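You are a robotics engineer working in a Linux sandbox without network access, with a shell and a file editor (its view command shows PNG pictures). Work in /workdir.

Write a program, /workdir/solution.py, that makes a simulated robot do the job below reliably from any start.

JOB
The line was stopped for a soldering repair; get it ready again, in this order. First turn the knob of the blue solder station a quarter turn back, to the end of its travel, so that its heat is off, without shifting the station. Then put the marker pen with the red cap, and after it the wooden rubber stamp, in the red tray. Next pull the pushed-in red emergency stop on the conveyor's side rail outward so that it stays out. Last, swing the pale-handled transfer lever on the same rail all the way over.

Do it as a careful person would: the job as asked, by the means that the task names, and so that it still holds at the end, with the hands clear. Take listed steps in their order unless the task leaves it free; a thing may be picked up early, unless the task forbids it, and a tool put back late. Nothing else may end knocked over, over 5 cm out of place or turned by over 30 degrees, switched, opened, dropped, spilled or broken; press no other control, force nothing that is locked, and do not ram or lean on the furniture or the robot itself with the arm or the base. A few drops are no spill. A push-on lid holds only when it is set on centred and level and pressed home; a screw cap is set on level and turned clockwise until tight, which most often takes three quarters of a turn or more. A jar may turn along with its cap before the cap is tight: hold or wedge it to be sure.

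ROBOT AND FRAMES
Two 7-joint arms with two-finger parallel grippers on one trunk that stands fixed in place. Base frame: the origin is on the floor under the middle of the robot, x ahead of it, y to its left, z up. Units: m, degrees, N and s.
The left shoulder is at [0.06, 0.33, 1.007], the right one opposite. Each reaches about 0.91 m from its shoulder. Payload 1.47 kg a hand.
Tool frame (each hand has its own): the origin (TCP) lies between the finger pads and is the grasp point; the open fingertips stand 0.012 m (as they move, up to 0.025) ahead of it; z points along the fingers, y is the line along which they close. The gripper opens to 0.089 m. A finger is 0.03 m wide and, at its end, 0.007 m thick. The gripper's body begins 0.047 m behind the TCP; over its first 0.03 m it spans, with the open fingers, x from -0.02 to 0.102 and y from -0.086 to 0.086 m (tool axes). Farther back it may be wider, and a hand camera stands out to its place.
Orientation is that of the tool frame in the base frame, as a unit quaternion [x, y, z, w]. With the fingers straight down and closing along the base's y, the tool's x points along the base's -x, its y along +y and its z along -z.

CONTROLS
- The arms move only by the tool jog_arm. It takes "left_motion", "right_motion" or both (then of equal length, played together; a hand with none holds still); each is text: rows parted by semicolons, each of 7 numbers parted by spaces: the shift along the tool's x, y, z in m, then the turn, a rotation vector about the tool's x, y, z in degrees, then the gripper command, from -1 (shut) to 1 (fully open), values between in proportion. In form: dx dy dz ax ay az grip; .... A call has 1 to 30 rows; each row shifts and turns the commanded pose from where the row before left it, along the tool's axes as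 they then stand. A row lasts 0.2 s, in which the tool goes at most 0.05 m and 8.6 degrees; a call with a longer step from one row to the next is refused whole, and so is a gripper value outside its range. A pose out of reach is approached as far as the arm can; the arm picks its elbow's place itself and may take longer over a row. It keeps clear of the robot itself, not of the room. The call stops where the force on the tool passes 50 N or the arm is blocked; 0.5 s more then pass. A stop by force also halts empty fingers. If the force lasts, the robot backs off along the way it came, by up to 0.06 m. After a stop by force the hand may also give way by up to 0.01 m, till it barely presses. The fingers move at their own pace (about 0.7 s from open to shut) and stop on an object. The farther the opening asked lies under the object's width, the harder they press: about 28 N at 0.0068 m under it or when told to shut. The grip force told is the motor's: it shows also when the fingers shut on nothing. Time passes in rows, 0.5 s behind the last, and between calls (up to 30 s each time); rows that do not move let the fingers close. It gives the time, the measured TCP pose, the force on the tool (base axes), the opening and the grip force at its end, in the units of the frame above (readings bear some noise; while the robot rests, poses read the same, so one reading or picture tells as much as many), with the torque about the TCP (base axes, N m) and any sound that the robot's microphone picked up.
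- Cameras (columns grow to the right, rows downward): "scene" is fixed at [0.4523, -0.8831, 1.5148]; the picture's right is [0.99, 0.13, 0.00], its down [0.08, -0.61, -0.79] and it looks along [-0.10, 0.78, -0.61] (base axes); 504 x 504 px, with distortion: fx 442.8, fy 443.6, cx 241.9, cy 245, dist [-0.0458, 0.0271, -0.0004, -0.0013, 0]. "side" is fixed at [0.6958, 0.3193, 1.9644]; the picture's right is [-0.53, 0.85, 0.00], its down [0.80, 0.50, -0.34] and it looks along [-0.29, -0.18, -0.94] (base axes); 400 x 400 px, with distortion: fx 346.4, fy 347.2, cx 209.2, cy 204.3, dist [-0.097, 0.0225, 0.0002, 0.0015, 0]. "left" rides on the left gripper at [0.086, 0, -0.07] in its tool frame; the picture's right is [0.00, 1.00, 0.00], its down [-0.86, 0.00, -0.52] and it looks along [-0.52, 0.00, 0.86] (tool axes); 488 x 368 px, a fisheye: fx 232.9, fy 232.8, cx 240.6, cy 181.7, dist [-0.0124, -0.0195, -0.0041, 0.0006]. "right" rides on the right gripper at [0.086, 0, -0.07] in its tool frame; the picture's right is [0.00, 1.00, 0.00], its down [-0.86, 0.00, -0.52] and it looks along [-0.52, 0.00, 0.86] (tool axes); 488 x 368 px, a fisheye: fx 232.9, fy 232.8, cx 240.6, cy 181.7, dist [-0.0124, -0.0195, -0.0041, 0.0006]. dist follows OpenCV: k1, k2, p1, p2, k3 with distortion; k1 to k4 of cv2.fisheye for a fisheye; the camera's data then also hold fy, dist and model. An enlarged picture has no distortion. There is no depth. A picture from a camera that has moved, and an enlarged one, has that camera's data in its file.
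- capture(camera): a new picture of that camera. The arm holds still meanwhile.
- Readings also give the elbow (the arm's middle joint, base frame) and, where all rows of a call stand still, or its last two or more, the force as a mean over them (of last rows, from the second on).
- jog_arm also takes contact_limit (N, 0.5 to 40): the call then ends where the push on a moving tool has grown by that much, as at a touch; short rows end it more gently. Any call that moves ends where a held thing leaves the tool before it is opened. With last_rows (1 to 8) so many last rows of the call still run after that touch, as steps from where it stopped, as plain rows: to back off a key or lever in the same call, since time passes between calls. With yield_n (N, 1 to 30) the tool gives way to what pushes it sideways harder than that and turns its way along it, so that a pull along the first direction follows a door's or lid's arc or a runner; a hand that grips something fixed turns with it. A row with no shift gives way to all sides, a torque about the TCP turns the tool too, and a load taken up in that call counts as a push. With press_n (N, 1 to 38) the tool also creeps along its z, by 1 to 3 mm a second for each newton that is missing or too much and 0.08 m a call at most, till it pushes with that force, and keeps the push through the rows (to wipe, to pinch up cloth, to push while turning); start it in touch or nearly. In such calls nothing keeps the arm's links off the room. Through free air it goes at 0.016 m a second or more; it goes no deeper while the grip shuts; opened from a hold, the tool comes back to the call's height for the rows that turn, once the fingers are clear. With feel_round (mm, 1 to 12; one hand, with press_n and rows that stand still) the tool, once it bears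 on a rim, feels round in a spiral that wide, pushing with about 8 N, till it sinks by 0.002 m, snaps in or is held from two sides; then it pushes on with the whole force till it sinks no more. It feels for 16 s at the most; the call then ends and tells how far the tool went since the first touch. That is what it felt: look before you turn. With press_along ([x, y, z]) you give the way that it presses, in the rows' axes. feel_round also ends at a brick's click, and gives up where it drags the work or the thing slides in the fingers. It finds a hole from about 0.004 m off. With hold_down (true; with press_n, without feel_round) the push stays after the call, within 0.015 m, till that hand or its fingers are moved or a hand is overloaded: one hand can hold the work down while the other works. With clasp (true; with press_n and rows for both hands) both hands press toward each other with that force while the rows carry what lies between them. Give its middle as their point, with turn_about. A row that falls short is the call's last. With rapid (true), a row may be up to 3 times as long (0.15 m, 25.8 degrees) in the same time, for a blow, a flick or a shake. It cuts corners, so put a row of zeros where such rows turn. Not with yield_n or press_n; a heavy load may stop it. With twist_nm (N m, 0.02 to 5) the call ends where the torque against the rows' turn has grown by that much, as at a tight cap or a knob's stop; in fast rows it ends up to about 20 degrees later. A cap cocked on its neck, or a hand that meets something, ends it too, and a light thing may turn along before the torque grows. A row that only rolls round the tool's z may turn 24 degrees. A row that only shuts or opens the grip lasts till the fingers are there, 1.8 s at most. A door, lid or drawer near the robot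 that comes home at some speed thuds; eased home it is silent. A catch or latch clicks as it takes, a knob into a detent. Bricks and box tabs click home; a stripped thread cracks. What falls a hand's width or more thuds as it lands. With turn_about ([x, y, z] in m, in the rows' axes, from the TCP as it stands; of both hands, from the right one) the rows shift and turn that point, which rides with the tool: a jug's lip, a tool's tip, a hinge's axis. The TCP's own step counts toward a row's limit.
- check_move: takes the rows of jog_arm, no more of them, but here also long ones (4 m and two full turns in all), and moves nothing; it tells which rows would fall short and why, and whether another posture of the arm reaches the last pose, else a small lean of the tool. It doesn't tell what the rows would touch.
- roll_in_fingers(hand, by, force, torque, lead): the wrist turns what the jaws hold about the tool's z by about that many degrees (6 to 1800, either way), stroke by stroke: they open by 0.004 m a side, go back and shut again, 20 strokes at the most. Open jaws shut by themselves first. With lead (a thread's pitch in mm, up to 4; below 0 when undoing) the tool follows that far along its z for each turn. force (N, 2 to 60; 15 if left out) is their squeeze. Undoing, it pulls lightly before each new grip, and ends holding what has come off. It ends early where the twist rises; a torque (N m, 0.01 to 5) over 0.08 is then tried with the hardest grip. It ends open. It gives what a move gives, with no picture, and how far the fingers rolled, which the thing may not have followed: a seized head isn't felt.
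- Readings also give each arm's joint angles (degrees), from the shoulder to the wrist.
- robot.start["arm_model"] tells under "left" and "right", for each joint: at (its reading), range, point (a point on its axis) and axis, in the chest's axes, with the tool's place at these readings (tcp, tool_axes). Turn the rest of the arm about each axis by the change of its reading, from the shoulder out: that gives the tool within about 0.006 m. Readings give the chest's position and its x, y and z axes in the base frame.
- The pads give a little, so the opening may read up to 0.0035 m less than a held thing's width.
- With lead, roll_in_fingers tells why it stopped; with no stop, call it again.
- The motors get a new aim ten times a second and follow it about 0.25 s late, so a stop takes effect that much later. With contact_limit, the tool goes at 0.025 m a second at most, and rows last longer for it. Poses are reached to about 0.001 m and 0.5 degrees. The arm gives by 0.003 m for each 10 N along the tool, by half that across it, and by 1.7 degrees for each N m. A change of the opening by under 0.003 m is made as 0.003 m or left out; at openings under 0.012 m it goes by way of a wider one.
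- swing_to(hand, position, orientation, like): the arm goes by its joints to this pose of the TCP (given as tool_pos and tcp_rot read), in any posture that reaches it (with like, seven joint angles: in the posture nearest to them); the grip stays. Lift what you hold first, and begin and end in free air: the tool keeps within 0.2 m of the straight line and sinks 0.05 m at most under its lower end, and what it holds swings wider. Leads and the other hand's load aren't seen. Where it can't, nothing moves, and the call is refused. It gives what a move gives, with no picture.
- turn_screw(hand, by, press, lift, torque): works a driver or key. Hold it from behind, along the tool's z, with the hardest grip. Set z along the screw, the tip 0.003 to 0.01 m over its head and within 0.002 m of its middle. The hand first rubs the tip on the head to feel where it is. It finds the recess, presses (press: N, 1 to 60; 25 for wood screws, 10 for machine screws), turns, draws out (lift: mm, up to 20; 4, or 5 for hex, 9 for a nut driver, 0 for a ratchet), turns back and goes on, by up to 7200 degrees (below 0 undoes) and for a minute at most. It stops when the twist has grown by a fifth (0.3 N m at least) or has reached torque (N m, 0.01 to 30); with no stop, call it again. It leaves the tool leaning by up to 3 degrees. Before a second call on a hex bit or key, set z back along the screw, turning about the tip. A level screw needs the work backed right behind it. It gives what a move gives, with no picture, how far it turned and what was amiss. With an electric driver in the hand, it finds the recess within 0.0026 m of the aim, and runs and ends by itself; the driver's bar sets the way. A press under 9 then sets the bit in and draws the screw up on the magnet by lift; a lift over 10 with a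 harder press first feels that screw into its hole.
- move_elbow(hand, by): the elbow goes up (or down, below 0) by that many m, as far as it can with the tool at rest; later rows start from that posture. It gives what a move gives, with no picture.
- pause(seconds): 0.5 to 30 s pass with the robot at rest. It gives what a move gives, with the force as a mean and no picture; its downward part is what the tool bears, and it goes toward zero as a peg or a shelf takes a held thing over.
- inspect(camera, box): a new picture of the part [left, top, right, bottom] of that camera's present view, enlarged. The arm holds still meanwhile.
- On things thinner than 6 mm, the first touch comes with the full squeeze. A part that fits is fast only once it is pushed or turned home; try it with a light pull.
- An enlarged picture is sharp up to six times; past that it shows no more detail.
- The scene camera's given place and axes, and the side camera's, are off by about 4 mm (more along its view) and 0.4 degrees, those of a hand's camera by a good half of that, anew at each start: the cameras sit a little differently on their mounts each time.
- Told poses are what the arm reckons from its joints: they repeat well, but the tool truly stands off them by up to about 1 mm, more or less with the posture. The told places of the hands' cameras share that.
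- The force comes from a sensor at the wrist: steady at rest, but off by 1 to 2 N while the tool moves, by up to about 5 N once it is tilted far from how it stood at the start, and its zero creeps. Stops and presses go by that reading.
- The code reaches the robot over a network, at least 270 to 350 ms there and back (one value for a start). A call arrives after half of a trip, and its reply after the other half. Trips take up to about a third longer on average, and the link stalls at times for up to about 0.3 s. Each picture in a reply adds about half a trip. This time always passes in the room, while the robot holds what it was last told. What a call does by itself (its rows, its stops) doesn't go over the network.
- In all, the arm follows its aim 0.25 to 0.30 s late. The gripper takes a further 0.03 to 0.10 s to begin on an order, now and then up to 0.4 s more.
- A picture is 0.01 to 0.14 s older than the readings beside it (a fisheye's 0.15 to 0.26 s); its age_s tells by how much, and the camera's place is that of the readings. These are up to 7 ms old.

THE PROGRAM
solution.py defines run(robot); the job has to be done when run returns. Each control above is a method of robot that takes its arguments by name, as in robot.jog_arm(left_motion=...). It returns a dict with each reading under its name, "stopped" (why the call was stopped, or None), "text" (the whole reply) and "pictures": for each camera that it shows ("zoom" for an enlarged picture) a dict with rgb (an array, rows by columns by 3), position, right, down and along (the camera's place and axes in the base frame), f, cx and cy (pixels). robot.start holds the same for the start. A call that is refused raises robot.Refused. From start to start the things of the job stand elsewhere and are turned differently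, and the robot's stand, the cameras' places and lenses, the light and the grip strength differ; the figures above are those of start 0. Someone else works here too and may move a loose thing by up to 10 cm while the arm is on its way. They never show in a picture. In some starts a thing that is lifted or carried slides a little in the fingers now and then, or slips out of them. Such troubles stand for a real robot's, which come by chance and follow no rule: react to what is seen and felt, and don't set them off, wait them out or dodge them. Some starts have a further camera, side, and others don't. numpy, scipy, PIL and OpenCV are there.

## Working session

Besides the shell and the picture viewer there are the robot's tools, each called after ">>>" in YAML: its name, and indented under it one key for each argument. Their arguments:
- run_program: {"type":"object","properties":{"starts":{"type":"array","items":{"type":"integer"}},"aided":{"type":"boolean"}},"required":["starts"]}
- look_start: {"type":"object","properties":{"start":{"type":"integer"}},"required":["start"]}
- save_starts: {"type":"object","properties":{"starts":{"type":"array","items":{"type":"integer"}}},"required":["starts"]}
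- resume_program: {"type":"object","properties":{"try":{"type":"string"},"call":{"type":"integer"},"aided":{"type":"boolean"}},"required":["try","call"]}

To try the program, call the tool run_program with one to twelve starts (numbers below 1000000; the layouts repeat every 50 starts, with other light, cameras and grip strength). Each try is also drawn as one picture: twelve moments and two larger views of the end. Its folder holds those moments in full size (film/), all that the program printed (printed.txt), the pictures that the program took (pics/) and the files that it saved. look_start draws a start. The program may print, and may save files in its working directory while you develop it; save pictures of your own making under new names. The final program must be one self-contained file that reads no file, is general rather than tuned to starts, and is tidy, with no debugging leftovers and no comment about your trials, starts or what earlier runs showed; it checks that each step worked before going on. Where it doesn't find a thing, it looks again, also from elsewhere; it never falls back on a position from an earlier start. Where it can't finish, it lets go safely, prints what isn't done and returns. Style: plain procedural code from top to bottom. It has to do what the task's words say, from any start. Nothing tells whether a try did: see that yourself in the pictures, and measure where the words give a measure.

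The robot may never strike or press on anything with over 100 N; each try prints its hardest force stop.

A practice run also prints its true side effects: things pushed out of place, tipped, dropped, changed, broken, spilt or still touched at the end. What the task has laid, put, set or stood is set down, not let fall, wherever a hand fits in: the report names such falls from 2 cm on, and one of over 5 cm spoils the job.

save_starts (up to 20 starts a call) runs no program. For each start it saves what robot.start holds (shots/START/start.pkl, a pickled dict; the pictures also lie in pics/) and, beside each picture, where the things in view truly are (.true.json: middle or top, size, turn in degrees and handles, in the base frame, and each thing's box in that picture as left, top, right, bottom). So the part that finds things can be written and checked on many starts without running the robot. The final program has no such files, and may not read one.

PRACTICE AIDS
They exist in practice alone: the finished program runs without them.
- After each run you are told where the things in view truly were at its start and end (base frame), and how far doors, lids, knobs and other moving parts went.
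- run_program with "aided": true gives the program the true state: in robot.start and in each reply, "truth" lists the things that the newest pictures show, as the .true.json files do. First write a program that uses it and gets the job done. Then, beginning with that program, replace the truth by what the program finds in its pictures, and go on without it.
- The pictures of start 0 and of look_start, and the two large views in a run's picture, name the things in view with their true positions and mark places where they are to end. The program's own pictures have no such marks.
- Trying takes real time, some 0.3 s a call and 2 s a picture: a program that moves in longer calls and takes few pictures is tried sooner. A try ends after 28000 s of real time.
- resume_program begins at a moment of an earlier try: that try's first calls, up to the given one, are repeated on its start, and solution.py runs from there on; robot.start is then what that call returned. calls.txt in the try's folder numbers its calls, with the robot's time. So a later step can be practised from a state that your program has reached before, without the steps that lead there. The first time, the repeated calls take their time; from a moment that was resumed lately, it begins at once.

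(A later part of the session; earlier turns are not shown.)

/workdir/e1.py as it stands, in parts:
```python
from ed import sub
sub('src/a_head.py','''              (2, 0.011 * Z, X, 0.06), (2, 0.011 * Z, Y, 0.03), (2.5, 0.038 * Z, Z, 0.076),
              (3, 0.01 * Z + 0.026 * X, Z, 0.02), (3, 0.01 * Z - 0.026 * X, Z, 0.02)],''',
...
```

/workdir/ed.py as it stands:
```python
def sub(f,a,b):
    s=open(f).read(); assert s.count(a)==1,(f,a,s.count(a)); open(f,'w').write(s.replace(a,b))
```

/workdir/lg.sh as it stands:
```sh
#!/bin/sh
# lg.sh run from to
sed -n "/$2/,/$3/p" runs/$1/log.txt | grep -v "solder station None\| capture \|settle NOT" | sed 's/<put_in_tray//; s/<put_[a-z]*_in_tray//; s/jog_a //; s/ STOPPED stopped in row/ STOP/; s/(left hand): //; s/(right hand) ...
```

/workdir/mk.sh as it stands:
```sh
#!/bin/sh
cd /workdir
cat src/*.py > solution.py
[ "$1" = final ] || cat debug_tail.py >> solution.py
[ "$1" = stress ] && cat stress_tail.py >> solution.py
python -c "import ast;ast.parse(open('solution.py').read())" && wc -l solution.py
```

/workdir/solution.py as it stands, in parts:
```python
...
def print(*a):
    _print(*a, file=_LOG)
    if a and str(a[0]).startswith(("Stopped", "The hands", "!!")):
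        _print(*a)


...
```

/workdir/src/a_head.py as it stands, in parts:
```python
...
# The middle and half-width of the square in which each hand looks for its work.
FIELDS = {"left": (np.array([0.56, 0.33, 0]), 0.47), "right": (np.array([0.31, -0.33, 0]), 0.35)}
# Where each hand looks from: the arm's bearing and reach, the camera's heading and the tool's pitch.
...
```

```bash
cd /workdir && python - <<'E'
from ed import sub
sub('src/a_head.py','"left": (np.array([0.56, 0.33, 0]), 0.47)','"left": (np.array([0.62, 0.28, 0]), 0.42)')
E
export OMP_NUM_THREADS=1; time python w5.py marker;  time python w5.py stamp
```

```text
marker 499 visible 437 visible but none 19
err [ 2.2007  6.618  40.885 ]
   010_start12 67 look<find<put_in_tray [[0.816, 0.258, 0.778], 173.0, 0] vis False err 42 [0.8577 0.2517 0.778 ] 0.90
   010_start5 54 look<pick<put_in_tray [[0.664, 0.081, 0.778], -5.0, 0] vis True err 38 [0.6263 0.086  0.778 ] 0.91
   013_start53 51 look<find<pick [[0.713, 0.484, 0.778], -179.0, 0] vis True err 202 [0.8228 0.6533 0.774 ] 0.74
   013_start55 52 look<find<pick [[0.663, 0.08, 0.778], -5.0, 0] vis True err 39 [0.6239 0.0854 0.778 ] 0.82
   013_start55 54 look<pick<put_in_tray [[0.663, 0.08, 0.778], -5.0, 0] vis True err 40 [0.6234 0.0874 0.778 ] 0.68
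   013_start58 53 look<pick<put_in_tray [[0.691, 0.38, 0.778], -165.0, 0] vis False err 152 [0.5579 0.4542 0.774 ] 0.66
   013_start62 66 look<find<put_in_tray [[0.817, 0.258, 0.778], 173.0, 0] vis False err 41 [0.8574 0.2519 0.778 ] 0.99
   013_start65 60 look<pick<put_in_tray [[0.733, 0.15, 0.778], -47.0, 0] vis True err 39 [0.7078 0.1803 0.778 ] 0.56
   013_start65 78 look<find<put_in_tray [[0.733, 0.15, 0.778], -47.0, 0] vis True err 41 [0.703  0.1778 0.778 ] 0.80
   013_start65 88 look<find<put_in_tray [[0.733, 0.15, 0.778], -47.0, 0] vis True err 43 [0.7014 0.1786 0.778 ] 0.78
   013_start65 107 look<find<put_in_tray [[0.733, 0.15, 0.778], -47.0, 0] vis True err 42 [0.7028 0.1796 0.778 ] 0.79
   013_start65 117 look<find<put_in_tray [[0.733, 0.15, 0.778], -47.0, 0] vis True err 41 [0.7027 0.178  0.778 ] 0.79
   013_start65 126 look<find<put_in_tray [[0.733, 0.15, 0.778], -47.0, 0] vis True err 40 [0.7036 0.1771 0.778 ] 0.76
   013_start65 136 look<find<put_in_tray [[0.733, 0.15, 0.778], -47.0, 0] vis True err 40 [0.7028 0.1762 0.778 ] 0.76
   013_start65 154 look<find<put_in_tray [[0.733, 0.15, 0.778], -47.0, 0] vis True err 41 [0.7034 0.1784 0.778 ] 0.81
   013_start65 163 look<find<put_in_tray [[0.733, 0.15, 0.778], -47.0, 0] vis True err 41 [0.7028 0.1771 0.778 ] 0.78
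   013_start65 172 look<find<put_in_tray [[0.733, 0.15, 0.778], -47.0, 0] vis True err 41 [0.7028 0.1781 0.778 ] 0.78
   014_start105 51 look<find<pick [[0.664, 0.08, 0.778], -5.0, 0] vis True err 38 [0.6267 0.086  0.778 ] 0.88
   014_start105 53 look<pick<put_in_tray [[0.664, 0.08, 0.778], -5.0, 0] vis True err 37 [0.628  0.0872 0.778 ] 0.75
   014_start68 49 look<pick<put_in_tray [[0.741, 0.343, 0.779], 82.0, 90] vis True err 38 [0.7371 0.3048 0.778 ] 0.93
   016_start108 52 look<pick<put_in_tray [[0.693, 0.378, 0.778], -165.0, 0] vis True err 105 [0.7957 0.3549 0.774 ] 0.59
   016_start108 64 look<find<put_in_tray [[0.693, 0.378, 0.778], -165.0, 0] vis True err 42 [0.7337 0.3878 0.778 ] 0.69
   016_start113 54 look<pick<put_in_tray [[0.733, 0.387, 0.778], 6.0, 0] vis True err 39 [0.6938 0.3825 0.778 ] 0.77
   016_start114 51 look<find<pick [[0.762, 0.33, 0.778], -101.0, 0] vis False err 185 [0.6481 0.4754 0.774 ] 0.74
   016_start114 53 look<pick<put_in_tray [[0.762, 0.33, 0.778], -101.0, 0] vis False err 107 [0.66   0.3605 0.774 ] 0.80
stamp 499 visible 438 visible but none 3
err [2.3173 5.196  9.3763]
real	0m53.656s
user	1m44.433s
sys	0m1.319s

real	2m55.880s
user	5m41.962s
sys	0m4.773s
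```

```bash
cd /workdir && ./mk.sh && python -c "import ast;ast.parse(open('solution.py').read())"
```

```text
1348 solution.py
```

>>> run_program:
  starts: [115,119,150,151,152,153,154,155,156,157,158,159]
  aided: true

```text
start 115: the program ran to its end; ended at 166 s after 78 calls; force stops 0; side effects: none; picture: runs/017_start115/film.png
truly, at the start (base frame, m): solder station heat knob middle [0.43, 0.478, 0.793], turned to 90.0 degrees (shut 0.0, open 270.0); marker pen middle [0.368, 0.179, 0.774], turned -84.0 degrees; red reject tray top [0.723, 0.149, 0.769], turned 113.0 degrees; rubber stamp middle [0.422, 0.037, 0.803], turned -69.0 degrees; emergency stop middle [0.3, -0.48, 0.774], slid to 0.012 (shut 0.0, open 0.012); transfer lever middle [0.288, -0.26, 0.822], turned to 0.0 degrees (shut 0.0, open 50.0)
truly, at the end (base frame, m): solder station heat knob middle [0.43, 0.477, 0.793], turned to 0.0 degrees (shut 0.0, open 270.0); marker pen middle [0.711, 0.144, 0.778], turned -46.0 degrees; red reject tray top [0.723, 0.149, 0.769], turned 113.0 degrees; rubber stamp middle [0.714, 0.199, 0.807], turned -35.0 degrees; emergency stop middle [0.3, -0.48, 0.786], slid to 0.0001 (shut 0.0, open 0.012); transfer lever middle [0.288, -0.166, 0.778], turned to 50.0 degrees (shut 0.0, open 50.0); solder station middle [0.511, 0.43, 0.833], turned -90.0 degrees; small axial fan middle [0.57, 0.82, 0.843], turned 110.0 degrees; fan impeller middle [0.57, 0.82, 0.811], turned to -0.0 degrees (shut 0.0, open 360.0)
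truly, parts that move: solder station heat knob turns from 0 (shut) to 270 (open) degrees: 90 at the start, -0 to 90.2 on the way, 0 at the end; emergency stop slides from 0 (shut) to 12 (open) mm: 12 at the start, -0 to 12 on the way, 0.1 at the end; transfer lever turns from 0 (shut) to 50 (open) degrees: 0 at the start, 0 to 50 on the way, 50 at the end; fan impeller turns from 0 (shut) to 360 (open) degrees: -0 at the start, -0 to -0 on the way, -0 at the end

start 119: the program ran to its end; ended at 188 s after 89 calls; force stops 0; side effects: none; picture: runs/017_start119/film.png
truly, at the start (base frame, m): solder station heat knob middle [0.431, 0.478, 0.793], turned to 90.0 degrees (shut 0.0, open 270.0); marker pen middle [0.528, 0.125, 0.774], turned 124.0 degrees; red reject tray top [0.795, 0.211, 0.769], turned 31.0 degrees; rubber stamp middle [0.465, -0.006, 0.803], turned 146.0 degrees; emergency stop middle [0.3, -0.48, 0.774], slid to 0.012 (shut 0.0, open 0.012); transfer lever middle [0.288, -0.26, 0.822], turned to 0.0 degrees (shut 0.0, open 50.0)
truly, at the end (base frame, m): solder station heat knob middle [0.43, 0.476, 0.793], turned to 0.0 degrees (shut 0.0, open 270.0); marker pen middle [0.803, 0.204, 0.778], turned -167.0 degrees; red reject tray top [0.795, 0.213, 0.769], turned 31.0 degrees; rubber stamp middle [0.804, 0.235, 0.789], turned 104.0 degrees; emergency stop middle [0.3, -0.48, 0.786], slid to 0.0 (shut 0.0, open 0.012); transfer lever middle [0.288, -0.167, 0.778], turned to 50.0 degrees (shut 0.0, open 50.0); solder station middle [0.512, 0.429, 0.833], turned -90.0 degrees; small axial fan middle [0.57, 0.82, 0.843], turned 110.0 degrees; fan impeller middle [0.57, 0.82, 0.811], turned to -0.0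 degrees (shut 0.0, open 360.0); red reject tray middle [0.795, 0.213, 0.79], turned 31.0 degrees
truly, parts that move: solder station heat knob turns from 0 (shut) to 270 (open) degrees: 90 at the start, -0 to 90 on the way, 0 at the end; emergency stop slides from 0 (shut) to 12 (open) mm: 12 at the start, -0 to 12 on the way, 0 at the end; transfer lever turns from 0 (shut) to 50 (open) degrees: 0 at the start, 0 to 50 on the way, 50 at the end; fan impeller turns from 0 (shut) to 360 (open) degrees: -0 at the start, -0 to -0 on the way, -0 at the end

start 150: the program ran to its end; ended at 164 s after 77 calls; force stops 0; side effects: none; picture: runs/017_start150/film.png
truly, at the start (base frame, m): solder station heat knob middle [0.481, 0.528, 0.793], turned to 90.0 degrees (shut 0.0, open 270.0); marker pen middle [0.534, 0.295, 0.774], turned 163.0 degrees; red reject tray top [0.807, 0.266, 0.769], turned 82.0 degrees; rubber stamp middle [0.484, 0.13, 0.803], turned 78.0 degrees; emergency stop middle [0.35, -0.43, 0.774], slid to 0.012 (shut 0.0, open 0.012); transfer lever middle [0.338, -0.21, 0.822], turned to 0.0 degrees (shut 0.0, open 50.0)
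truly, at the end (base frame, m): solder station heat knob middle [0.48, 0.528, 0.793], turned to 0.0 degrees (shut 0.0, open 270.0); marker pen middle [0.807, 0.252, 0.778], turned 123.0 degrees; red reject tray top [0.807, 0.266, 0.769], turned 82.0 degrees; rubber stamp middle [0.825, 0.312, 0.807], turned 142.0 degrees; emergency stop middle [0.35, -0.43, 0.786], slid to 0.0 (shut 0.0, open 0.012); transfer lever middle [0.338, -0.117, 0.778], turned to 50.0 degrees (shut 0.0, open 50.0); solder station middle [0.562, 0.48, 0.833], turned -90.0 degrees; red reject tray middle [0.807, 0.266, 0.79], turned 82.0 degrees; small axial fan middle [0.62, 0.87, 0.843], turned 110.0 degrees
truly, parts that move: solder station heat knob turns from 0 (shut) to 270 (open) degrees: 90 at the start, -0 to 90.2 on the way, 0 at the end; emergency stop slides from 0 (shut) to 12 (open) mm: 12 at the start, -0 to 12 on the way, 0 at the end; transfer lever turns from 0 (shut) to 50 (open) degrees: 0 at the start, 0 to 50 on the way, 50 at the end; fan impeller turns from 0 (shut) to 360 (open) degrees: -0 at the start, -0 to -0 on the way, -0 at the end

start 151: the program ran to its end; ended at 163 s after 78 calls; force stops 0; side effects: none; picture: runs/017_start151/film.png
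truly, at the start (base frame, m): solder station heat knob middle [0.48, 0.528, 0.793], turned to 90.0 degrees (shut 0.0, open 270.0); marker pen middle [0.452, 0.246, 0.774], turned 2.0 degrees; red reject tray top [0.759, 0.115, 0.769], turned -167.0 degrees; rubber stamp middle [0.492, 0.054, 0.803], turned -169.0 degrees; emergency stop middle [0.35, -0.43, 0.774], slid to 0.012 (shut 0.0, open 0.012); transfer lever middle [0.338, -0.21, 0.822], turned to 0.0 degrees (shut 0.0, open 50.0)
truly, at the end (base frame, m): solder station heat knob middle [0.48, 0.527, 0.793], turned to 0.0 degrees (shut 0.0, open 270.0); marker pen middle [0.746, 0.113, 0.778], turned -27.0 degrees; red reject tray top [0.759, 0.115, 0.769], turned -167.0 degrees; rubber stamp middle [0.718, 0.083, 0.807], turned 165.0 degrees; emergency stop middle [0.35, -0.43, 0.786], slid to 0.0 (shut 0.0, open 0.012); transfer lever middle [0.338, -0.116, 0.778], turned to 50.0 degrees (shut 0.0, open 50.0); solder station middle [0.562, 0.48, 0.833], turned -90.0 degrees; small axial fan middle [0.62, 0.87, 0.843], turned 110.0 degrees
truly, parts that move: solder station heat knob turns from 0 (shut) to 270 (open) degrees: 90 at the start, -0 to 90 on the way, 0 at the end; emergency stop slides from 0 (shut) to 12 (open) mm: 12 at the start, -0 to 12 on the way, 0 at the end; transfer lever turns from 0 (shut) to 50 (open) degrees: 0 at the start, 0 to 50 on the way, 50 at the end; fan impeller turns from 0 (shut) to 360 (open) degrees: -0 at the start, -0 to -0 on the way, -0 at the end

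start 152: the program ran to its end; ended at 169 s after 78 calls; force stops 0; side effects: none; picture: runs/017_start152/film.png
truly, at the start (base frame, m): solder station heat knob middle [0.431, 0.528, 0.793], turned to 90.0 degrees (shut 0.0, open 270.0); marker pen middle [0.368, 0.127, 0.774], turned 124.0 degrees; red reject tray top [0.853, 0.193, 0.769], turned -141.0 degrees; rubber stamp middle [0.496, 0.169, 0.803], turned 6.0 degrees; emergency stop middle [0.3, -0.43, 0.774], slid to 0.012 (shut 0.0, open 0.012); transfer lever middle [0.288, -0.21, 0.822], turned to 0.0 degrees (shut 0.0, open 50.0)
truly, at the end (base frame, m): solder station heat knob middle [0.43, 0.527, 0.793], turned to 0.0 degrees (shut 0.0, open 270.0); marker pen middle [0.846, 0.187, 0.778], turned 179.0 degrees; red reject tray top [0.853, 0.193, 0.769], turned -141.0 degrees; rubber stamp middle [0.863, 0.232, 0.807], turned 8.0 degrees; emergency stop middle [0.3, -0.43, 0.786], slid to 0.0001 (shut 0.0, open 0.012); transfer lever middle [0.288, -0.117, 0.778], turned to 50.0 degrees (shut 0.0, open 50.0); solder station middle [0.512, 0.48, 0.833], turned -90.0 degrees; small axial fan middle [0.57, 0.87, 0.843], turned 110.0 degrees
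truly, parts that move: solder station heat knob turns from 0 (shut) to 270 (open) degrees: 90 at the start, -0 to 90.2 on the way, 0 at the end; emergency stop slides from 0 (shut) to 12 (open) mm: 12 at the start, -0 to 12 on the way, 0.1 at the end; transfer lever turns from 0 (shut) to 50 (open) degrees: 0 at the start, 0 to 50 on the way, 50 at the end; fan impeller turns from 0 (shut) to 360 (open) degrees: -0 at the start, -0 to -0 on the way, -0 at the end

start 153: the program ran to its end; ended at 193 s after 90 calls; force stops 0; side effects: none; picture: runs/017_start153/film.png
truly, at the start (base frame, m): solder station heat knob middle [0.43, 0.578, 0.793], turned to 90.0 degrees (shut 0.0, open 270.0); marker pen middle [0.455, 0.273, 0.774], turned -157.0 degrees; red reject tray top [0.716, 0.492, 0.769], turned -19.0 degrees; rubber stamp middle [0.511, 0.114, 0.803], turned 138.0 degrees; emergency stop middle [0.3, -0.38, 0.774], slid to 0.012 (shut 0.0, open 0.012); transfer lever middle [0.288, -0.16, 0.822], turned to 0.0 degrees (shut 0.0, open 50.0); solder station middle [0.512, 0.53, 0.833], turned -90.0 degrees
truly, at the end (base frame, m): solder station heat knob middle [0.43, 0.578, 0.793], turned to 0.0 degrees (shut 0.0, open 270.0); marker pen middle [0.718, 0.494, 0.777], turned -58.0 degrees; red reject tray top [0.716, 0.492, 0.769], turned -19.0 degrees; rubber stamp middle [0.661, 0.486, 0.807], turned 156.0 degrees; emergency stop middle [0.3, -0.38, 0.786], slid to 0.0 (shut 0.0, open 0.012); transfer lever middle [0.288, -0.066, 0.778], turned to 50.0 degrees (shut 0.0, open 50.0); solder station middle [0.512, 0.53, 0.833], turned -90.0 degrees; red reject tray middle [0.716, 0.492, 0.79], turned -19.0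 degrees
truly, parts that move: solder station heat knob turns from 0 (shut) to 270 (open) degrees: 90 at the start, -0 to 90 on the way, 0 at the end; emergency stop slides from 0 (shut) to 12 (open) mm: 12 at the start, -0 to 12 on the way, 0 at the end; transfer lever turns from 0 (shut) to 50 (open) degrees: 0 at the start, 0 to 50 on the way, 50 at the end; fan impeller turns from 0 (shut) to 360 (open) degrees: -0 at the start, -0 to -0 on the way, -0 at the end

start 154: the program ran to its end; ended at 158 s after 77 calls; force stops 0; side effects: none; picture: runs/017_start154/film.png
truly, at the start (base frame, m): solder station heat knob middle [0.381, 0.578, 0.793], turned to 90.0 degrees (shut 0.0, open 270.0); marker pen middle [0.364, 0.096, 0.774], turned 153.0 degrees; red reject tray top [0.679, 0.22, 0.769], turned -29.0 degrees; rubber stamp middle [0.574, 0.063, 0.803], turned -104.0 degrees; emergency stop middle [0.25, -0.38, 0.774], slid to 0.012 (shut 0.0, open 0.012); transfer lever middle [0.238, -0.16, 0.822], turned to 0.0 degrees (shut 0.0, open 50.0); solder station middle [0.462, 0.53, 0.833], turned -90.0 degrees; red reject tray middle [0.679, 0.22, 0.79], turned -29.0 degrees
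truly, at the end (base frame, m): solder station heat knob middle [0.38, 0.577, 0.793], turned to 0.0 degrees (shut 0.0, open 270.0); marker pen middle [0.683, 0.22, 0.779], turned 171.0 degrees; red reject tray top [0.679, 0.22, 0.769], turned -29.0 degrees; rubber stamp middle [0.655, 0.273, 0.807], turned -37.0 degrees; emergency stop middle [0.25, -0.38, 0.786], slid to 0.0 (shut 0.0, open 0.012); transfer lever middle [0.238, -0.067, 0.779], turned to 49.9 degrees (shut 0.0, open 50.0); solder station middle [0.462, 0.53, 0.833], turned -90.0 degrees; red reject tray middle [0.679, 0.22, 0.79], turned -29.0 degrees
truly, parts that move: solder station heat knob turns from 0 (shut) to 270 (open) degrees: 90 at the start, -0 to 90.2 on the way, 0 at the end; emergency stop slides from 0 (shut) to 12 (open) mm: 12 at the start, 0 to 12 on the way, 0 at the end; transfer lever turns from 0 (shut) to 50 (open) degrees: 0 at the start, 0 to 49.9 on the way, 49.9 at the end; fan impeller turns from 0 (shut) to 360 (open) degrees: -0 at the start, -0 to -0 on the way, -0 at the end

start 155: the program ran to its end; ended at 162 s after 77 calls; force stops 0; side effects: none; picture: runs/017_start155/film.png
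truly, at the start (base frame, m): solder station heat knob middle [0.38, 0.528, 0.793], turned to 90.0 degrees (shut 0.0, open 270.0); marker pen middle [0.46, 0.165, 0.774], turned -6.0 degrees; red reject tray top [0.668, 0.093, 0.769], turned 155.0 degrees; rubber stamp middle [0.5, 0.053, 0.803], turned 60.0 degrees; emergency stop middle [0.25, -0.43, 0.774], slid to 0.012 (shut 0.0, open 0.012); transfer lever middle [0.238, -0.21, 0.822], turned to 0.0 degrees (shut 0.0, open 50.0)
truly, at the end (base frame, m): solder station heat knob middle [0.38, 0.527, 0.793], turned to 0.0 degrees (shut 0.0, open 270.0); marker pen middle [0.665, 0.08, 0.778], turned -6.0 degrees; red reject tray top [0.668, 0.093, 0.769], turned 155.0 degrees; rubber stamp middle [0.636, 0.137, 0.807], turned 151.0 degrees; emergency stop middle [0.25, -0.43, 0.786], slid to 0.0 (shut 0.0, open 0.012); transfer lever middle [0.238, -0.116, 0.778], turned to 50.0 degrees (shut 0.0, open 50.0); solder station middle [0.462, 0.48, 0.833], turned -90.0 degrees; small axial fan middle [0.52, 0.87, 0.843], turned 110.0 degrees
truly, parts that move: solder station heat knob turns from 0 (shut) to 270 (open) degrees: 90 at the start, -0 to 90.1 on the way, 0 at the end; emergency stop slides from 0 (shut) to 12 (open) mm: 12 at the start, 0 to 12 on the way, 0 at the end; transfer lever turns from 0 (shut) to 50 (open) degrees: 0 at the start, 0 to 50 on the way, 50 at the end; fan impeller turns from 0 (shut) to 360 (open) degrees: -0 at the start, -0 to -0 on the way, -0 at the end

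start 156: the program ran to its end; ended at 165 s after 79 calls; force stops 0; side effects: none; picture: runs/017_start156/film.png
truly, at the start (base frame, m): solder station heat knob middle [0.38, 0.478, 0.793], turned to 90.0 degrees (shut 0.0, open 270.0); marker pen middle [0.398, 0.263, 0.774], turned 179.0 degrees; red reject tray top [0.805, 0.14, 0.769], turned -161.0 degrees; rubber stamp middle [0.697, -0.021, 0.803], turned -54.0 degrees; emergency stop middle [0.25, -0.48, 0.774], slid to 0.012 (shut 0.0, open 0.012); transfer lever middle [0.238, -0.26, 0.822], turned to 0.0 degrees (shut 0.0, open 50.0); solder station middle [0.462, 0.43, 0.833], turned -90.0 degrees
truly, at the end (base frame, m): solder station heat knob middle [0.38, 0.478, 0.793], turned to 0.0 degrees (shut 0.0, open 270.0); marker pen middle [0.792, 0.137, 0.778], turned 159.0 degrees; red reject tray top [0.805, 0.14, 0.769], turned -161.0 degrees; rubber stamp middle [0.849, 0.167, 0.807], turned -41.0 degrees; emergency stop middle [0.25, -0.48, 0.786], slid to 0.0 (shut 0.0, open 0.012); transfer lever middle [0.238, -0.166, 0.778], turned to 50.0 degrees (shut 0.0, open 50.0); solder station middle [0.461, 0.43, 0.833], turned -90.0 degrees; small axial fan middle [0.52, 0.82, 0.843], turned 110.0 degrees; fan impeller middle [0.52, 0.82, 0.811], turned to -0.0 degrees (shut 0.0, open 360.0)
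truly, parts that move: solder station heat knob turns from 0 (shut) to 270 (open) degrees: 90 at the start, -0 to 90 on the way, 0 at the end; emergency stop slides from 0 (shut) to 12 (open) mm: 12 at the start, -0 to 12 on the way, 0 at the end; transfer lever turns from 0 (shut) to 50 (open) degrees: 0 at the start, 0 to 50 on the way, 50 at the end; fan impeller turns from 0 (shut) to 360 (open) degrees: -0 at the start, -0 to -0 on the way, -0 at the end

start 157: the program ran to its end; ended at 163 s after 77 calls; force stops 0; side effects: none; picture: runs/017_start157/film.png
truly, at the start (base frame, m): solder station heat knob middle [0.38, 0.478, 0.793], turned to 90.0 degrees (shut 0.0, open 270.0); marker pen middle [0.416, 0.154, 0.774], turned 4.0 degrees; red reject tray top [0.617, 0.113, 0.769], turned -62.0 degrees; rubber stamp middle [0.43, -0.001, 0.803], turned -8.0 degrees; emergency stop middle [0.25, -0.48, 0.774], slid to 0.012 (shut 0.0, open 0.012); transfer lever middle [0.238, -0.26, 0.822], turned to 0.0 degrees (shut 0.0, open 50.0); red reject tray middle [0.617, 0.113, 0.79], turned -62.0 degrees
truly, at the end (base frame, m): solder station heat knob middle [0.38, 0.477, 0.793], turned to 0.0 degrees (shut 0.0, open 270.0); marker pen middle [0.606, 0.105, 0.778], turned -41.0 degrees; red reject tray top [0.617, 0.113, 0.769], turned -62.0 degrees; rubber stamp middle [0.616, 0.172, 0.807], turned 119.0 degrees; emergency stop middle [0.25, -0.48, 0.786], slid to 0.0 (shut 0.0, open 0.012); transfer lever middle [0.238, -0.166, 0.778], turned to 50.0 degrees (shut 0.0, open 50.0); solder station middle [0.461, 0.43, 0.833], turned -90.0 degrees; small axial fan middle [0.52, 0.82, 0.843], turned 110.0 degrees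; fan impeller middle [0.52, 0.82, 0.811], turned to -0.0 degrees (shut 0.0, open 360.0)
truly, parts that move: solder station heat knob turns from 0 (shut) to 270 (open) degrees: 90 at the start, -0 to 90 on the way, 0 at the end; emergency stop slides from 0 (shut) to 12 (open) mm: 12 at the start, -0 to 12 on the way, 0 at the end; transfer lever turns from 0 (shut) to 50 (open) degrees: 0 at the start, 0 to 50 on the way, 50 at the end; fan impeller turns from 0 (shut) to 360 (open) degrees: -0 at the start, -0 to -0 on the way, -0 at the end

start 158: the program ran to its end; ended at 166 s after 77 calls; force stops 0; side effects: none; picture: runs/017_start158/film.png
truly, at the start (base frame, m): solder station heat knob middle [0.38, 0.478, 0.793], turned to 90.0 degrees (shut 0.0, open 270.0); marker pen middle [0.373, 0.035, 0.774], turned 119.0 degrees; red reject tray top [0.682, 0.366, 0.769], turned 55.0 degrees; rubber stamp middle [0.591, 0.057, 0.803], turned -152.0 degrees; emergency stop middle [0.25, -0.48, 0.774], slid to 0.012 (shut 0.0, open 0.012); transfer lever middle [0.238, -0.26, 0.822], turned to 0.0 degrees (shut 0.0, open 50.0)
truly, at the end (base frame, m): solder station heat knob middle [0.38, 0.477, 0.793], turned to 0.0 degrees (shut 0.0, open 270.0); marker pen middle [0.689, 0.382, 0.778], turned -165.0 degrees; red reject tray top [0.682, 0.366, 0.769], turned 55.0 degrees; rubber stamp middle [0.665, 0.32, 0.807], turned 177.0 degrees; emergency stop middle [0.25, -0.48, 0.786], slid to 0.0 (shut 0.0, open 0.012); transfer lever middle [0.238, -0.166, 0.778], turned to 50.0 degrees (shut 0.0, open 50.0); solder station middle [0.461, 0.43, 0.833], turned -90.0 degrees; red reject tray middle [0.682, 0.366,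 0.79], turned 55.0 degrees; small axial fan middle [0.52, 0.82, 0.843], turned 110.0 degrees; fan impeller middle [0.52, 0.82, 0.811], turned to -0.0 degrees (shut 0.0, open 360.0)
truly, parts that move: solder station heat knob turns from 0 (shut) to 270 (open) degrees: 90 at the start, -0 to 90.2 on the way, 0 at the end; emergency stop slides from 0 (shut) to 12 (open) mm: 12 at the start, -0 to 12 on the way, 0 at the end; transfer lever turns from 0 (shut) to 50 (open) degrees: 0 at the start, 0 to 50 on the way, 50 at the end; fan impeller turns from 0 (shut) to 360 (open) degrees: -0 at the start, -0 to -0 on the way, -0 at the end

start 159: the program ran to its end; ended at 168 s after 79 calls; force stops 0; side effects: none; picture: runs/017_start159/film.png
truly, at the start (base frame, m): solder station heat knob middle [0.43, 0.528, 0.793], turned to 90.0 degrees (shut 0.0, open 270.0); marker pen middle [0.449, 0.215, 0.774], turned -31.0 degrees; red reject tray top [0.668, 0.177, 0.769], turned -83.0 degrees; rubber stamp middle [0.496, 0.105, 0.803], turned 77.0 degrees; emergency stop middle [0.3, -0.43, 0.774], slid to 0.012 (shut 0.0, open 0.012); transfer lever middle [0.288, -0.21, 0.822], turned to 0.0 degrees (shut 0.0, open 50.0); red reject tray middle [0.668, 0.177, 0.79], turned -83.0 degrees; solder station middle [0.512, 0.48, 0.833], turned -90.0 degrees
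truly, at the end (base frame, m): solder station heat knob middle [0.43, 0.526, 0.793], turned to 0.0 degrees (shut 0.0, open 270.0); marker pen middle [0.669, 0.159, 0.778], turned -43.0 degrees; red reject tray top [0.668, 0.177, 0.769], turned -83.0 degrees; rubber stamp middle [0.675, 0.227, 0.807], turned 151.0 degrees; emergency stop middle [0.3, -0.43, 0.786], slid to 0.0 (shut 0.0, open 0.012); transfer lever middle [0.288, -0.116, 0.778], turned to 50.0 degrees (shut 0.0, open 50.0); solder station middle [0.512, 0.48, 0.833], turned -90.0 degrees; red reject tray middle [0.668, 0.177, 0.79], turned -83.0 degrees; small axial fan middle [0.57, 0.87, 0.843], turned 110.0 degrees
truly, parts that move: solder station heat knob turns from 0 (shut) to 270 (open) degrees: 90 at the start, -0 to 90.3 on the way, 0 at the end; emergency stop slides from 0 (shut) to 12 (open) mm: 12 at the start, -0 to 12 on the way, 0 at the end; transfer lever turns from 0 (shut) to 50 (open) degrees: 0 at the start, 0 to 50 on the way, 50 at the end; fan impeller turns from 0 (shut) to 360 (open) degrees: -0 at the start, -0 to -0 on the way, -0 at the end
solution.py:1327: RuntimeWarning: invalid value encountered in arccos
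  np.degrees(np.arccos(-r[1][1][2, 2])), wound("left", r[1])[1], r[1][0], inward(a[0].things["tray"], r[1][0])))
```

```bash
cd /workdir && ./lg.sh 017_start119 "Done: put the marker" "Done: put the stamp" | cut -c1-220; echo; ./lg.sh 017_start153 "Done: turn" "Done: put the stamp" | cut -c1-220
```

```text
Done: put the marker in the tray
       plan w31/55 tilt 20 twist -26 at [0.8076 0.251  0.8321] in tray [0.0291 0.0254 0.0677]
 38 t 84.8 l r17 travel<pick p[0.4474, 0.0348, 0.9503] F[-0.3, -0.1, 0.0] w0.0549
       confirm tray [0.7976 0.215  0.7644] yaw 31.0 err [2.6 2. ] like 0.96
       confirm marker [0.8077 0.208  0.7774] yaw -168.1 err [4.7 1. ] like 0.81
       spot stamp [ 0.4657 -0.0068  0.7644] yaw 148.0 err [ 0.7 -0.8] like 0.95
       plan w31/55 tilt 20 twist -26 at [0.8095 0.2518 0.8321] in tray [0.0291 0.0254 0.0677]
 40 t 88.4 l r5 travel<pick p[0.4568, 0.0091, 0.8744] F[-0.3, 0.0, 0.0] w0.0549
       confirm stamp [ 0.465  -0.0068  0.7644] yaw 148.0 err [-0.  -0.8] like 0.95
 42 t 92.4 l r13 close_in<pick p[0.4645, -0.0055, 0.828] F[-0.1, -0.1, 0.0] w0.0549
 43 t 94.0 l r2 set_fingers<pick p[0.4644, -0.0057, 0.8281] F[-0.4, -0.1, 0.3] w0.0316 TRUTH stamp=[[0.465, -0.006, 0.804], 146.0, 0]
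       plan w31/0 tilt 20 twist -26 at [0.8095 0.2518 0.8321] in tray [0.0291 0.0254 0.0677]
 44 t 98.0 l r24 travel<deliver p[0.6375, 0.1254, 0.898] F[-0.4, 0.0, 0.0] w0.0000 STOP 14 the held thing left the tool;  TRUTH stamp=[[0.674, 0.117, 0.781], 78.0, 90]
 45 t 99.7 l r2 set_fingers<let_go p[0.6375, 0.125, 0.8982] F[-0.1, -0.1, 0.1] w0.0437
 46 t100.7 l r1 withdraw p[0.6334, 0.1298, 0.9132] F[0.0, 0.0, -0.1] w0.0437
       confirm tray [0.7967 0.215  0.7644] yaw 31.0 err [1.7 2. ] like 0.97
       confirm marker [0.8099 0.2073 0.7774] yaw -168.6 err [6.9 0.3] like 0.86
       spot stamp [0.6374 0.1235 0.7799] yaw 79.5 LYING err [-36.6   6.5] like 0.94
       plan w61/85 tilt 15 twist 11 at [0.7868 0.2124 0.8134] in tray [-0.0098  0.0028  0.049 ]
       plan w61/85 tilt 15 twist 11 at [0.7868 0.2124 0.8134] in tray [-0.0098  0.0028  0.049 ]
 48 t107.2 l r13 travel<pick p[0.6484, 0.1215, 0.9162] F[-0.2, 0.0, 0.0] w0.0853
       spot stamp [0.6381 0.1245 0.7799] yaw 79.0 LYING err [-35.9   7.5] like 0.92
       plan w61/85 tilt 15 twist 11 at [0.7868 0.2124 0.8134] in tray [-0.0098  0.0028  0.049 ]
 50 t110.4 l r5 travel<pick p[0.6487, 0.1224, 0.8364] F[-0.3, 0.1, 0.4] w0.0853
       confirm stamp [0.6378 0.1243 0.7799] yaw 78.4 LYING err [-36.2   7.3] like 0.90
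 52 t116.4 l r23 close_in<pick p[0.6488, 0.1221, 0.7776] F[-0.3, 0.5, 1.3] w0.0853 STOP 23 touch 
 53 t117.4 l r1 close_in<pick p[0.6482, 0.1221, 0.786] F[-0.1, 0.1, 0.2] w0.0853
 54 t119.1 l r2 set_fingers<pick p[0.6486, 0.1219, 0.7864] F[-0.1, 0.0, 0.2] w0.0620 TRUTH stamp=[[0.675, 0.117, 0.781], 78.0, 90]
       plan w61/0 tilt 15 twist 11 at [0.7868 0.2125 0.8135] in tray [-0.0098  0.0029  0.0497]
 55 t122.8 l r13 travel<deliver p[0.7865, 0.2115, 0.8796] F[-0.1, 0.0, -0.3] w0.0620 TRUTH stamp=[[0.814, 0.212, 0.882], 91.0, 75]
       look IN HAND off by (tool axes) [ 0.3 -0.2 -2.4] yaw 91 vs 91.0 tilt 75
       confirm tray [0.7944 0.2135 0.7638] yaw 31.0 err [-0.6  0.5] like 0.65
 57 t127.2 l r15 lower<deliver p[0.7846, 0.21, 0.8214] F[0.1, 0.3, -0.5] w0.0620 TRUTH stamp=[[0.812, 0.211, 0.823], 91.0, 75]
 58 t130.5 l r25 lower<deliver p[0.7849, 0.21, 0.8095] F[0.3, 0.5, 0.3] w0.0620 STOP 12 touch TRUTH stamp=[[0.812, 0.211, 0.811], 91.0, 75]
 59 t132.0 l r2 set_fingers<let_go p[0.7849, 0.21, 0.8094] F[0.0, 0.5, 0.0] w0.0741 TRUTH pen=[[0.803, 0.204, 0.778], -167.0, 5] stamp=[[0.81, 0.213, 0.8], 89.0, 87]
 60 t133.9 l r5 withdraw p[0.757, 0.2103, 0.9139] F[0.2, 0.2, 0.1] w0.0741 TRUTH pen=[[0.803, 0.204, 0.778], -167.0, 0] stamp=[[0.804, 0.235, 0.789], 104.0, 101]
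       confirm tray [0.7961 0.2135 0.7638] yaw 31.0 err [1.1 0.5] like 0.90
       confirm marker [0.8041 0.2004 0.7768] yaw -162.1 err [ 1.1 -3.6] like 0.82
       spot stamp [0.7682 0.2289 0.7833] yaw 101.0 LYING err [-35.8  -6.1] like 0.88
 62 t137.1 l r6 withdraw<swing p[0.716, 0.2097, 1.0638] F[0.1, 0.4, -0.4] w0.0741
 63 t139.7 l swing r1 swing p[0.5922, 0.4717, 1.0638] F[0.1, 0.5, 0.0] w0.0741
Done: put the stamp in the tray

Done: turn the heat off
 22 t 46.9 l r10 withdraw<swing p[0.339, 0.6936, 1.0649] F[-0.4, 0.3, -0.1] w0.0885 TRUTH tray=[[0.716, 0.492, 0.769], -19.0]
 23 t 50.5 l swing r1 swing p[0.524, 0.2058, 1.065] F[-0.9, 0.3, -0.9] w0.0885 TRUTH tray=[[0.716, 0.492, 0.79], -19.0, 0]
       confirm solder station [0.4431 0.5794 0.7648] yaw 0.8 err [5.1 1.4] like 0.80
       confirm tray [0.7198 0.496  0.7648] yaw -18.6 err [3.8 4. ] like 0.99
       confirm marker [0.4578 0.2739 0.7738] yaw -157.3 err [2.8 0.9] like 0.88
       confirm stamp [0.5113 0.1133 0.7648] yaw -50.8 err [ 0.3 -0.7] like 0.82
       plan w17/41 tilt 0 twist -12 at [0.716  0.4851 0.7952] in tray [-0.0002 -0.0116  0.0305]
 25 t 55.9 l r15 travel<pick p[0.4581, 0.2744, 0.9212] F[-0.2, 0.3, 0.7] w0.0408
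       spot marker [0.4555 0.2734 0.7738] yaw -157.5 err [0.5 0.4] like 0.92
       confirm stamp [0.5109 0.1131 0.7648] yaw -54.1 err [-0.1 -0.9] like 0.82
       plan w17/41 tilt 0 twist -12 at [0.716  0.4851 0.7952] in tray [-0.0002 -0.0116  0.0305]
 27 t 58.9 l r6 travel<pick p[0.4556, 0.2736, 0.8411] F[0.6, 0.3, 0.6] w0.0408
       confirm marker [0.4555 0.2734 0.7738] yaw -157.4 err [0.5 0.4] like 0.93
 29 t 63.7 l r18 close_in<pick p[0.4558, 0.2732, 0.7892] F[0.0, -0.3, 0.8] w0.0408 STOP 17 touch 
 30 t 64.8 l r1 close_in<pick p[0.4557, 0.2735, 0.7921] F[0.2, 0.0, 0.6] w0.0408
 31 t 66.3 l r2 set_fingers<pick p[0.4558, 0.2735, 0.7921] F[0.2, 0.0, 0.7] w0.0165 TRUTH pen=[[0.455, 0.274, 0.774], -157.0, 0]
       plan w17/0 tilt 0 twist -12 at [0.7162 0.4848 0.7964] in tray [ 0.0001 -0.0118  0.0311]
 32 t 70.7 l r28 travel<deliver p[0.5928, 0.386, 0.9477] F[0.4, 0.2, 0.4] w0.0000 STOP 16 the held thing left the tool;  heard: thud TRUTH pen=[[0.561, 0.378, 0.773], -178.0, 54]
 33 t 72.4 l r2 set_fingers<let_go p[0.5928, 0.3856, 0.9472] F[0.0, 0.0, 0.2] w0.0300
       confirm solder station [0.4401 0.5793 0.7654] yaw 0.1 err [2.1 1.3] like 0.67
       spot marker [0.5612 0.3796 0.7744] yaw -179.0 err [0.2 1.6] like 0.86
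       confirm stamp [0.5115 0.1161 0.7654] yaw -51.1 err [0.5 2.1] like 0.79
       plan w17/41 tilt 22 twist 95 at [0.7028 0.5172 0.8016] in tray [-0.0229  0.0146  0.0362]
       plan w17/41 tilt 22 twist 95 at [0.7028 0.5172 0.8016] in tray [-0.0229  0.0146  0.0362]
 35 t 76.3 l r8 travel<pick p[0.6333, 0.3807, 0.9178] F[0.8, 0.5, 0.9] w0.0408
       spot marker [0.5621 0.3787 0.7744] yaw -178.5 err [1.1 0.7] like 0.83
       confirm stamp [0.5114 0.1146 0.7654] yaw -49.1 err [0.4 0.6] like 0.79
       plan w17/41 tilt 22 twist 95 at [0.7028 0.5172 0.8016] in tray [-0.0229  0.0146  0.0362]
 37 t 79.6 l r6 travel<pick p[0.6069, 0.3793, 0.8425] F[0.9, 0.3, 1.1] w0.0408
       confirm marker [0.5618 0.3781 0.7744] yaw -178.4 err [0.8 0.1] like 0.79
 39 t 84.7 l r18 close_in<pick p[0.5894, 0.3786, 0.7926] F[0.7, 0.5, 1.4] w0.0408 STOP 18 touch 
 40 t 85.8 l r1 close_in<pick p[0.5896, 0.3785, 0.7957] F[1.0, 0.5, 1.0] w0.0408
 41 t 87.5 l r2 set_fingers<pick p[0.5896, 0.3785, 0.7957] F[0.9, 0.4, 1.0] w0.0168
       plan w17/0 tilt 22 twist 95 at [0.7029 0.5173 0.8013] in tray [-0.0228  0.0147  0.0362]
 42 t 94.5 l r30 travel<deliver p[0.7025, 0.5181, 0.88] F[-0.7, 0.3, -0.1] w0.0168 TRUTH pen=[[0.72, 0.495, 0.857], -58.0, 64]
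 43 t 95.6 l r1 travel<deliver p[0.7029, 0.5178, 0.867] F[-0.4, 0.4, -0.7] w0.0168 TRUTH pen=[[0.72, 0.495, 0.844], -58.0, 64]
       look IN HAND off by (tool axes) [-0.3 -1.   1.5] yaw -59 vs -58.0 tilt 64
       confirm tray [0.7146 0.4934 0.7651] yaw -18.6 err [-1.4  1.4] like 0.88
 45 t100.2 l r15 lower<deliver p[0.6972, 0.515, 0.8087] F[-0.4, 0.3, -0.3] w0.0168 TRUTH pen=[[0.715, 0.492, 0.786], -58.0, 64]
 46 t102.5 l r7 lower<deliver p[0.6978, 0.5151, 0.8003] F[0.0, 0.2, -0.1] w0.0168 TRUTH pen=[[0.715, 0.492, 0.777], -58.0, 64]
 47 t104.0 l r2 set_fingers<let_go p[0.6979, 0.515, 0.8004] F[-0.1, 0.2, 0.0] w0.0297 TRUTH pen=[[0.718, 0.494, 0.777], -58.0, 36]
 48 t105.9 l r5 withdraw p[0.6584, 0.5405, 0.9149] F[-0.9, 0.2, 0.0] w0.0297
       confirm tray [0.7157 0.4923 0.7651] yaw -18.6 err [-0.3  0.3] like 0.96
       spot marker [0.7207 0.4936 0.7781] yaw -58.0 err [ 2.7 -0.4] like 0.84
       confirm stamp None like 0.69
Done: put the marker in the tray
       plan w31/55 tilt 0 twist 57 at [0.6607 0.4855 0.8331] in tray [-0.05  -0.024  0.068]
 50 t112.2 l r22 travel<pick p[0.512, 0.1146, 0.9588] F[0.3, 0.1, 0.2] w0.0549 TRUTH tray=[[0.716, 0.492, 0.769], -19.0]
       spot stamp [0.5115 0.1153 0.7651] yaw 141.0 err [0.5 1.3] like 0.87
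       plan w31/55 tilt 0 twist 57 at [0.6607 0.4855 0.8331] in tray [-0.05  -0.024  0.068]
 52 t115.8 l r6 travel<pick p[0.5127, 0.1159, 0.8794] F[0.3, 0.2, 0.0] w0.0549 TRUTH tray=[[0.716, 0.492, 0.79], -19.0, 0]
       confirm stamp [0.5115 0.1153 0.7651] yaw 144.0 err [0.5 1.3] like 0.87
 54 t119.9 l r13 close_in<pick p[0.512, 0.1154, 0.8293] F[-0.1, 0.5, 0.3] w0.0549
 55 t121.6 l r2 set_fingers<pick p[0.5121, 0.1155, 0.8296] F[-0.1, 0.6, 0.2] w0.0312
       plan w31/0 tilt 0 twist 57 at [0.6607 0.4855 0.8331] in tray [-0.05  -0.024  0.068]
 56 t127.3 l r23 travel<deliver p[0.6608, 0.4862, 0.8988] F[0.1, -0.1, 0.0] w0.0312 TRUTH stamp=[[0.661, 0.485, 0.873], 156.0, 0]
       look IN HAND off by (tool axes) [-1.   0.6 -0.2] yaw 161 vs 156.0 tilt 0
       confirm tray [0.7159 0.4936 0.7651] yaw -18.6 err [-0.1  1.6] like 0.86
 58 t131.8 l r15 lower<deliver p[0.661, 0.4863, 0.8404] F[0.2, 0.1, -0.2] w0.0312 TRUTH stamp=[[0.66, 0.485, 0.814], 156.0, 0]
 59 t134.6 l r25 lower<deliver p[0.6615, 0.4869, 0.8333] F[-0.1, 0.0, 0.7] w0.0312 STOP 10 touch TRUTH stamp=[[0.661, 0.486, 0.808], 156.0, 0]
 60 t136.1 l r2 set_fingers<let_go p[0.6615, 0.487, 0.8333] F[-0.4, 0.0, 0.3] w0.0435 TRUTH stamp=[[0.661, 0.486, 0.807], 156.0, 0]
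 61 t137.8 l r4 withdraw p[0.6614, 0.4869, 0.9154] F[-0.4, -0.1, 0.2] w0.0435
       confirm solder station [0.4374 0.5795 0.7651] yaw 0.6 err [-0.6  1.5] like 0.60
       confirm tray [0.7161 0.4928 0.7651] yaw -18.4 err [0.1 0.8] like 0.88
       confirm marker [0.7207 0.4951 0.7781] yaw -57.6 err [2.7 1.1] like 0.89
       spot stamp [0.6602 0.4859 0.7691] yaw 149.0 err [-0.8 -0.1] like 0.88
 63 t141.3 l r6 withdraw<swing p[0.6612, 0.4872, 1.065] F[-0.3, -0.2, 0.4] w0.0435
 64 t143.7 l swing r1 swing p[0.5912, 0.473, 1.0654] F[-0.3, 0.1, -0.2] w0.0435
Done: put the stamp in the tray
```

View /workdir/runs/017_start119/film.png

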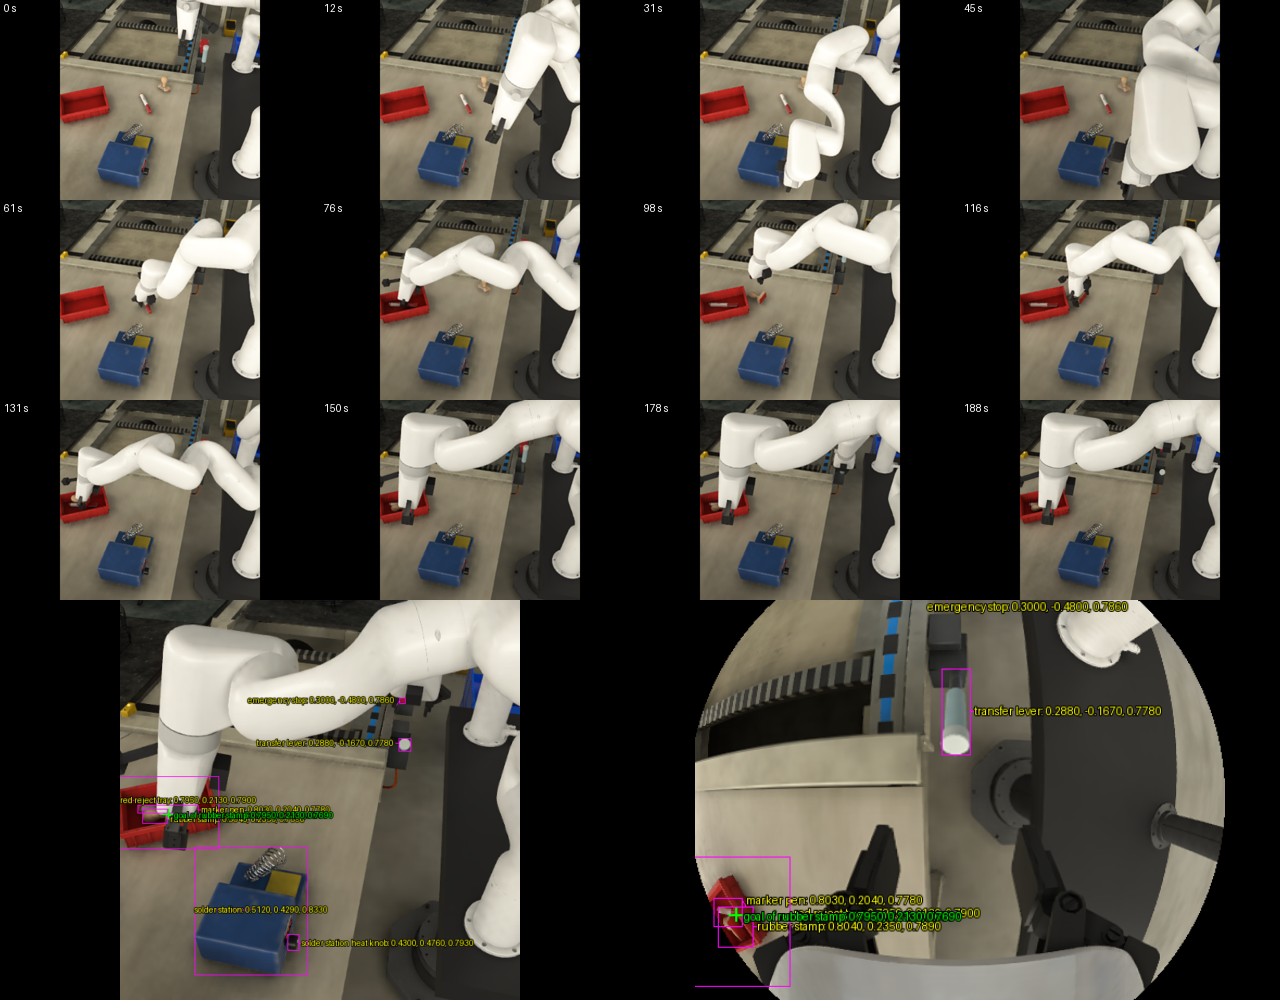

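```bash
cd /workdir && ./mk.sh final && cat mk.sh && awk 'length>120' solution.py | wc -l && grep -n -i "truth\|debug\|open(\|trial[^)]*run\|start [0-9]" solution.py; python -m pyflakes solution.py 2>&1 | head; python - <<'E'
import ast,re
s=open('/workdir/solution.py').read(); t=ast.parse(s)
names=[n.name for n in t.body if isinstance(n,ast.FunctionDef)]+[x.id for n in t.body if isinstance(n,ast.Assign) for tt in n.targets for x in ast.walk(tt) if isinstance(x,ast.Name)]
print([n for n in names if len(re.findall(r'\b'+n+r'\b',s))<2])
E
grep -n "#" solution.py | cut -c1-150; md5sum solution.py; cp solution.py final_v1.py
```

```text
1221 solution.py
#!/bin/sh
cd /workdir
cat src/*.py > solution.py
[ "$1" = final ] || cat debug_tail.py >> solution.py
[ "$1" = stress ] && cat stress_tail.py >> solution.py
python -c "import ast;ast.parse(open('solution.py').read())" && wc -l solution.py
0
python3.13: No module named pyflakes
[]
20:# The middle and half-width of the square in which each hand looks for its work.
22:# Where each hand looks from: the arm's bearing and reach, the camera's heading and the tool's pitch.
26:# With the elbow inward the left wrist has room to roll both ways at the knob.
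30:# ---------------------------------------------------------------- geometry
102:# ---------------------------------------------------------------- the things, as convex coloured parts
103:# A part is (colour, points); one that need not show also gives the side from which it can be seen.
105:# Origin on the bench under the knob's foot, x pointing into the front panel.
110:# Origin at the knob's foot.
113:# Origin in the middle of the underside, x along the long side.
120:# Origin in the middle, x toward the cap.
124:# Origin in the middle of the rubber, x along the block, z up the handle.
130:# Origin in the middle of the cap's top, x along the rail.
136:# Origin on the pivot, z up the lever.
182:# Where the things to be carried can be taken: (cost, point, line along which the fingers close, width).
190:# ---------------------------------------------------------------- seeing
510:# ---------------------------------------------------------------- planning the left hand's work
690:# ---------------------------------------------------------------- moving
819:# ---------------------------------------------------------------- looking
874:# ---------------------------------------------------------------- the heat knob
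937:# ---------------------------------------------------------------- the marker and the stamp
1078:# ---------------------------------------------------------------- the emergency stop and the lever
1184:# ---------------------------------------------------------------- the job
58a404229a8f36bc96d178031625aaa5  solution.py
```

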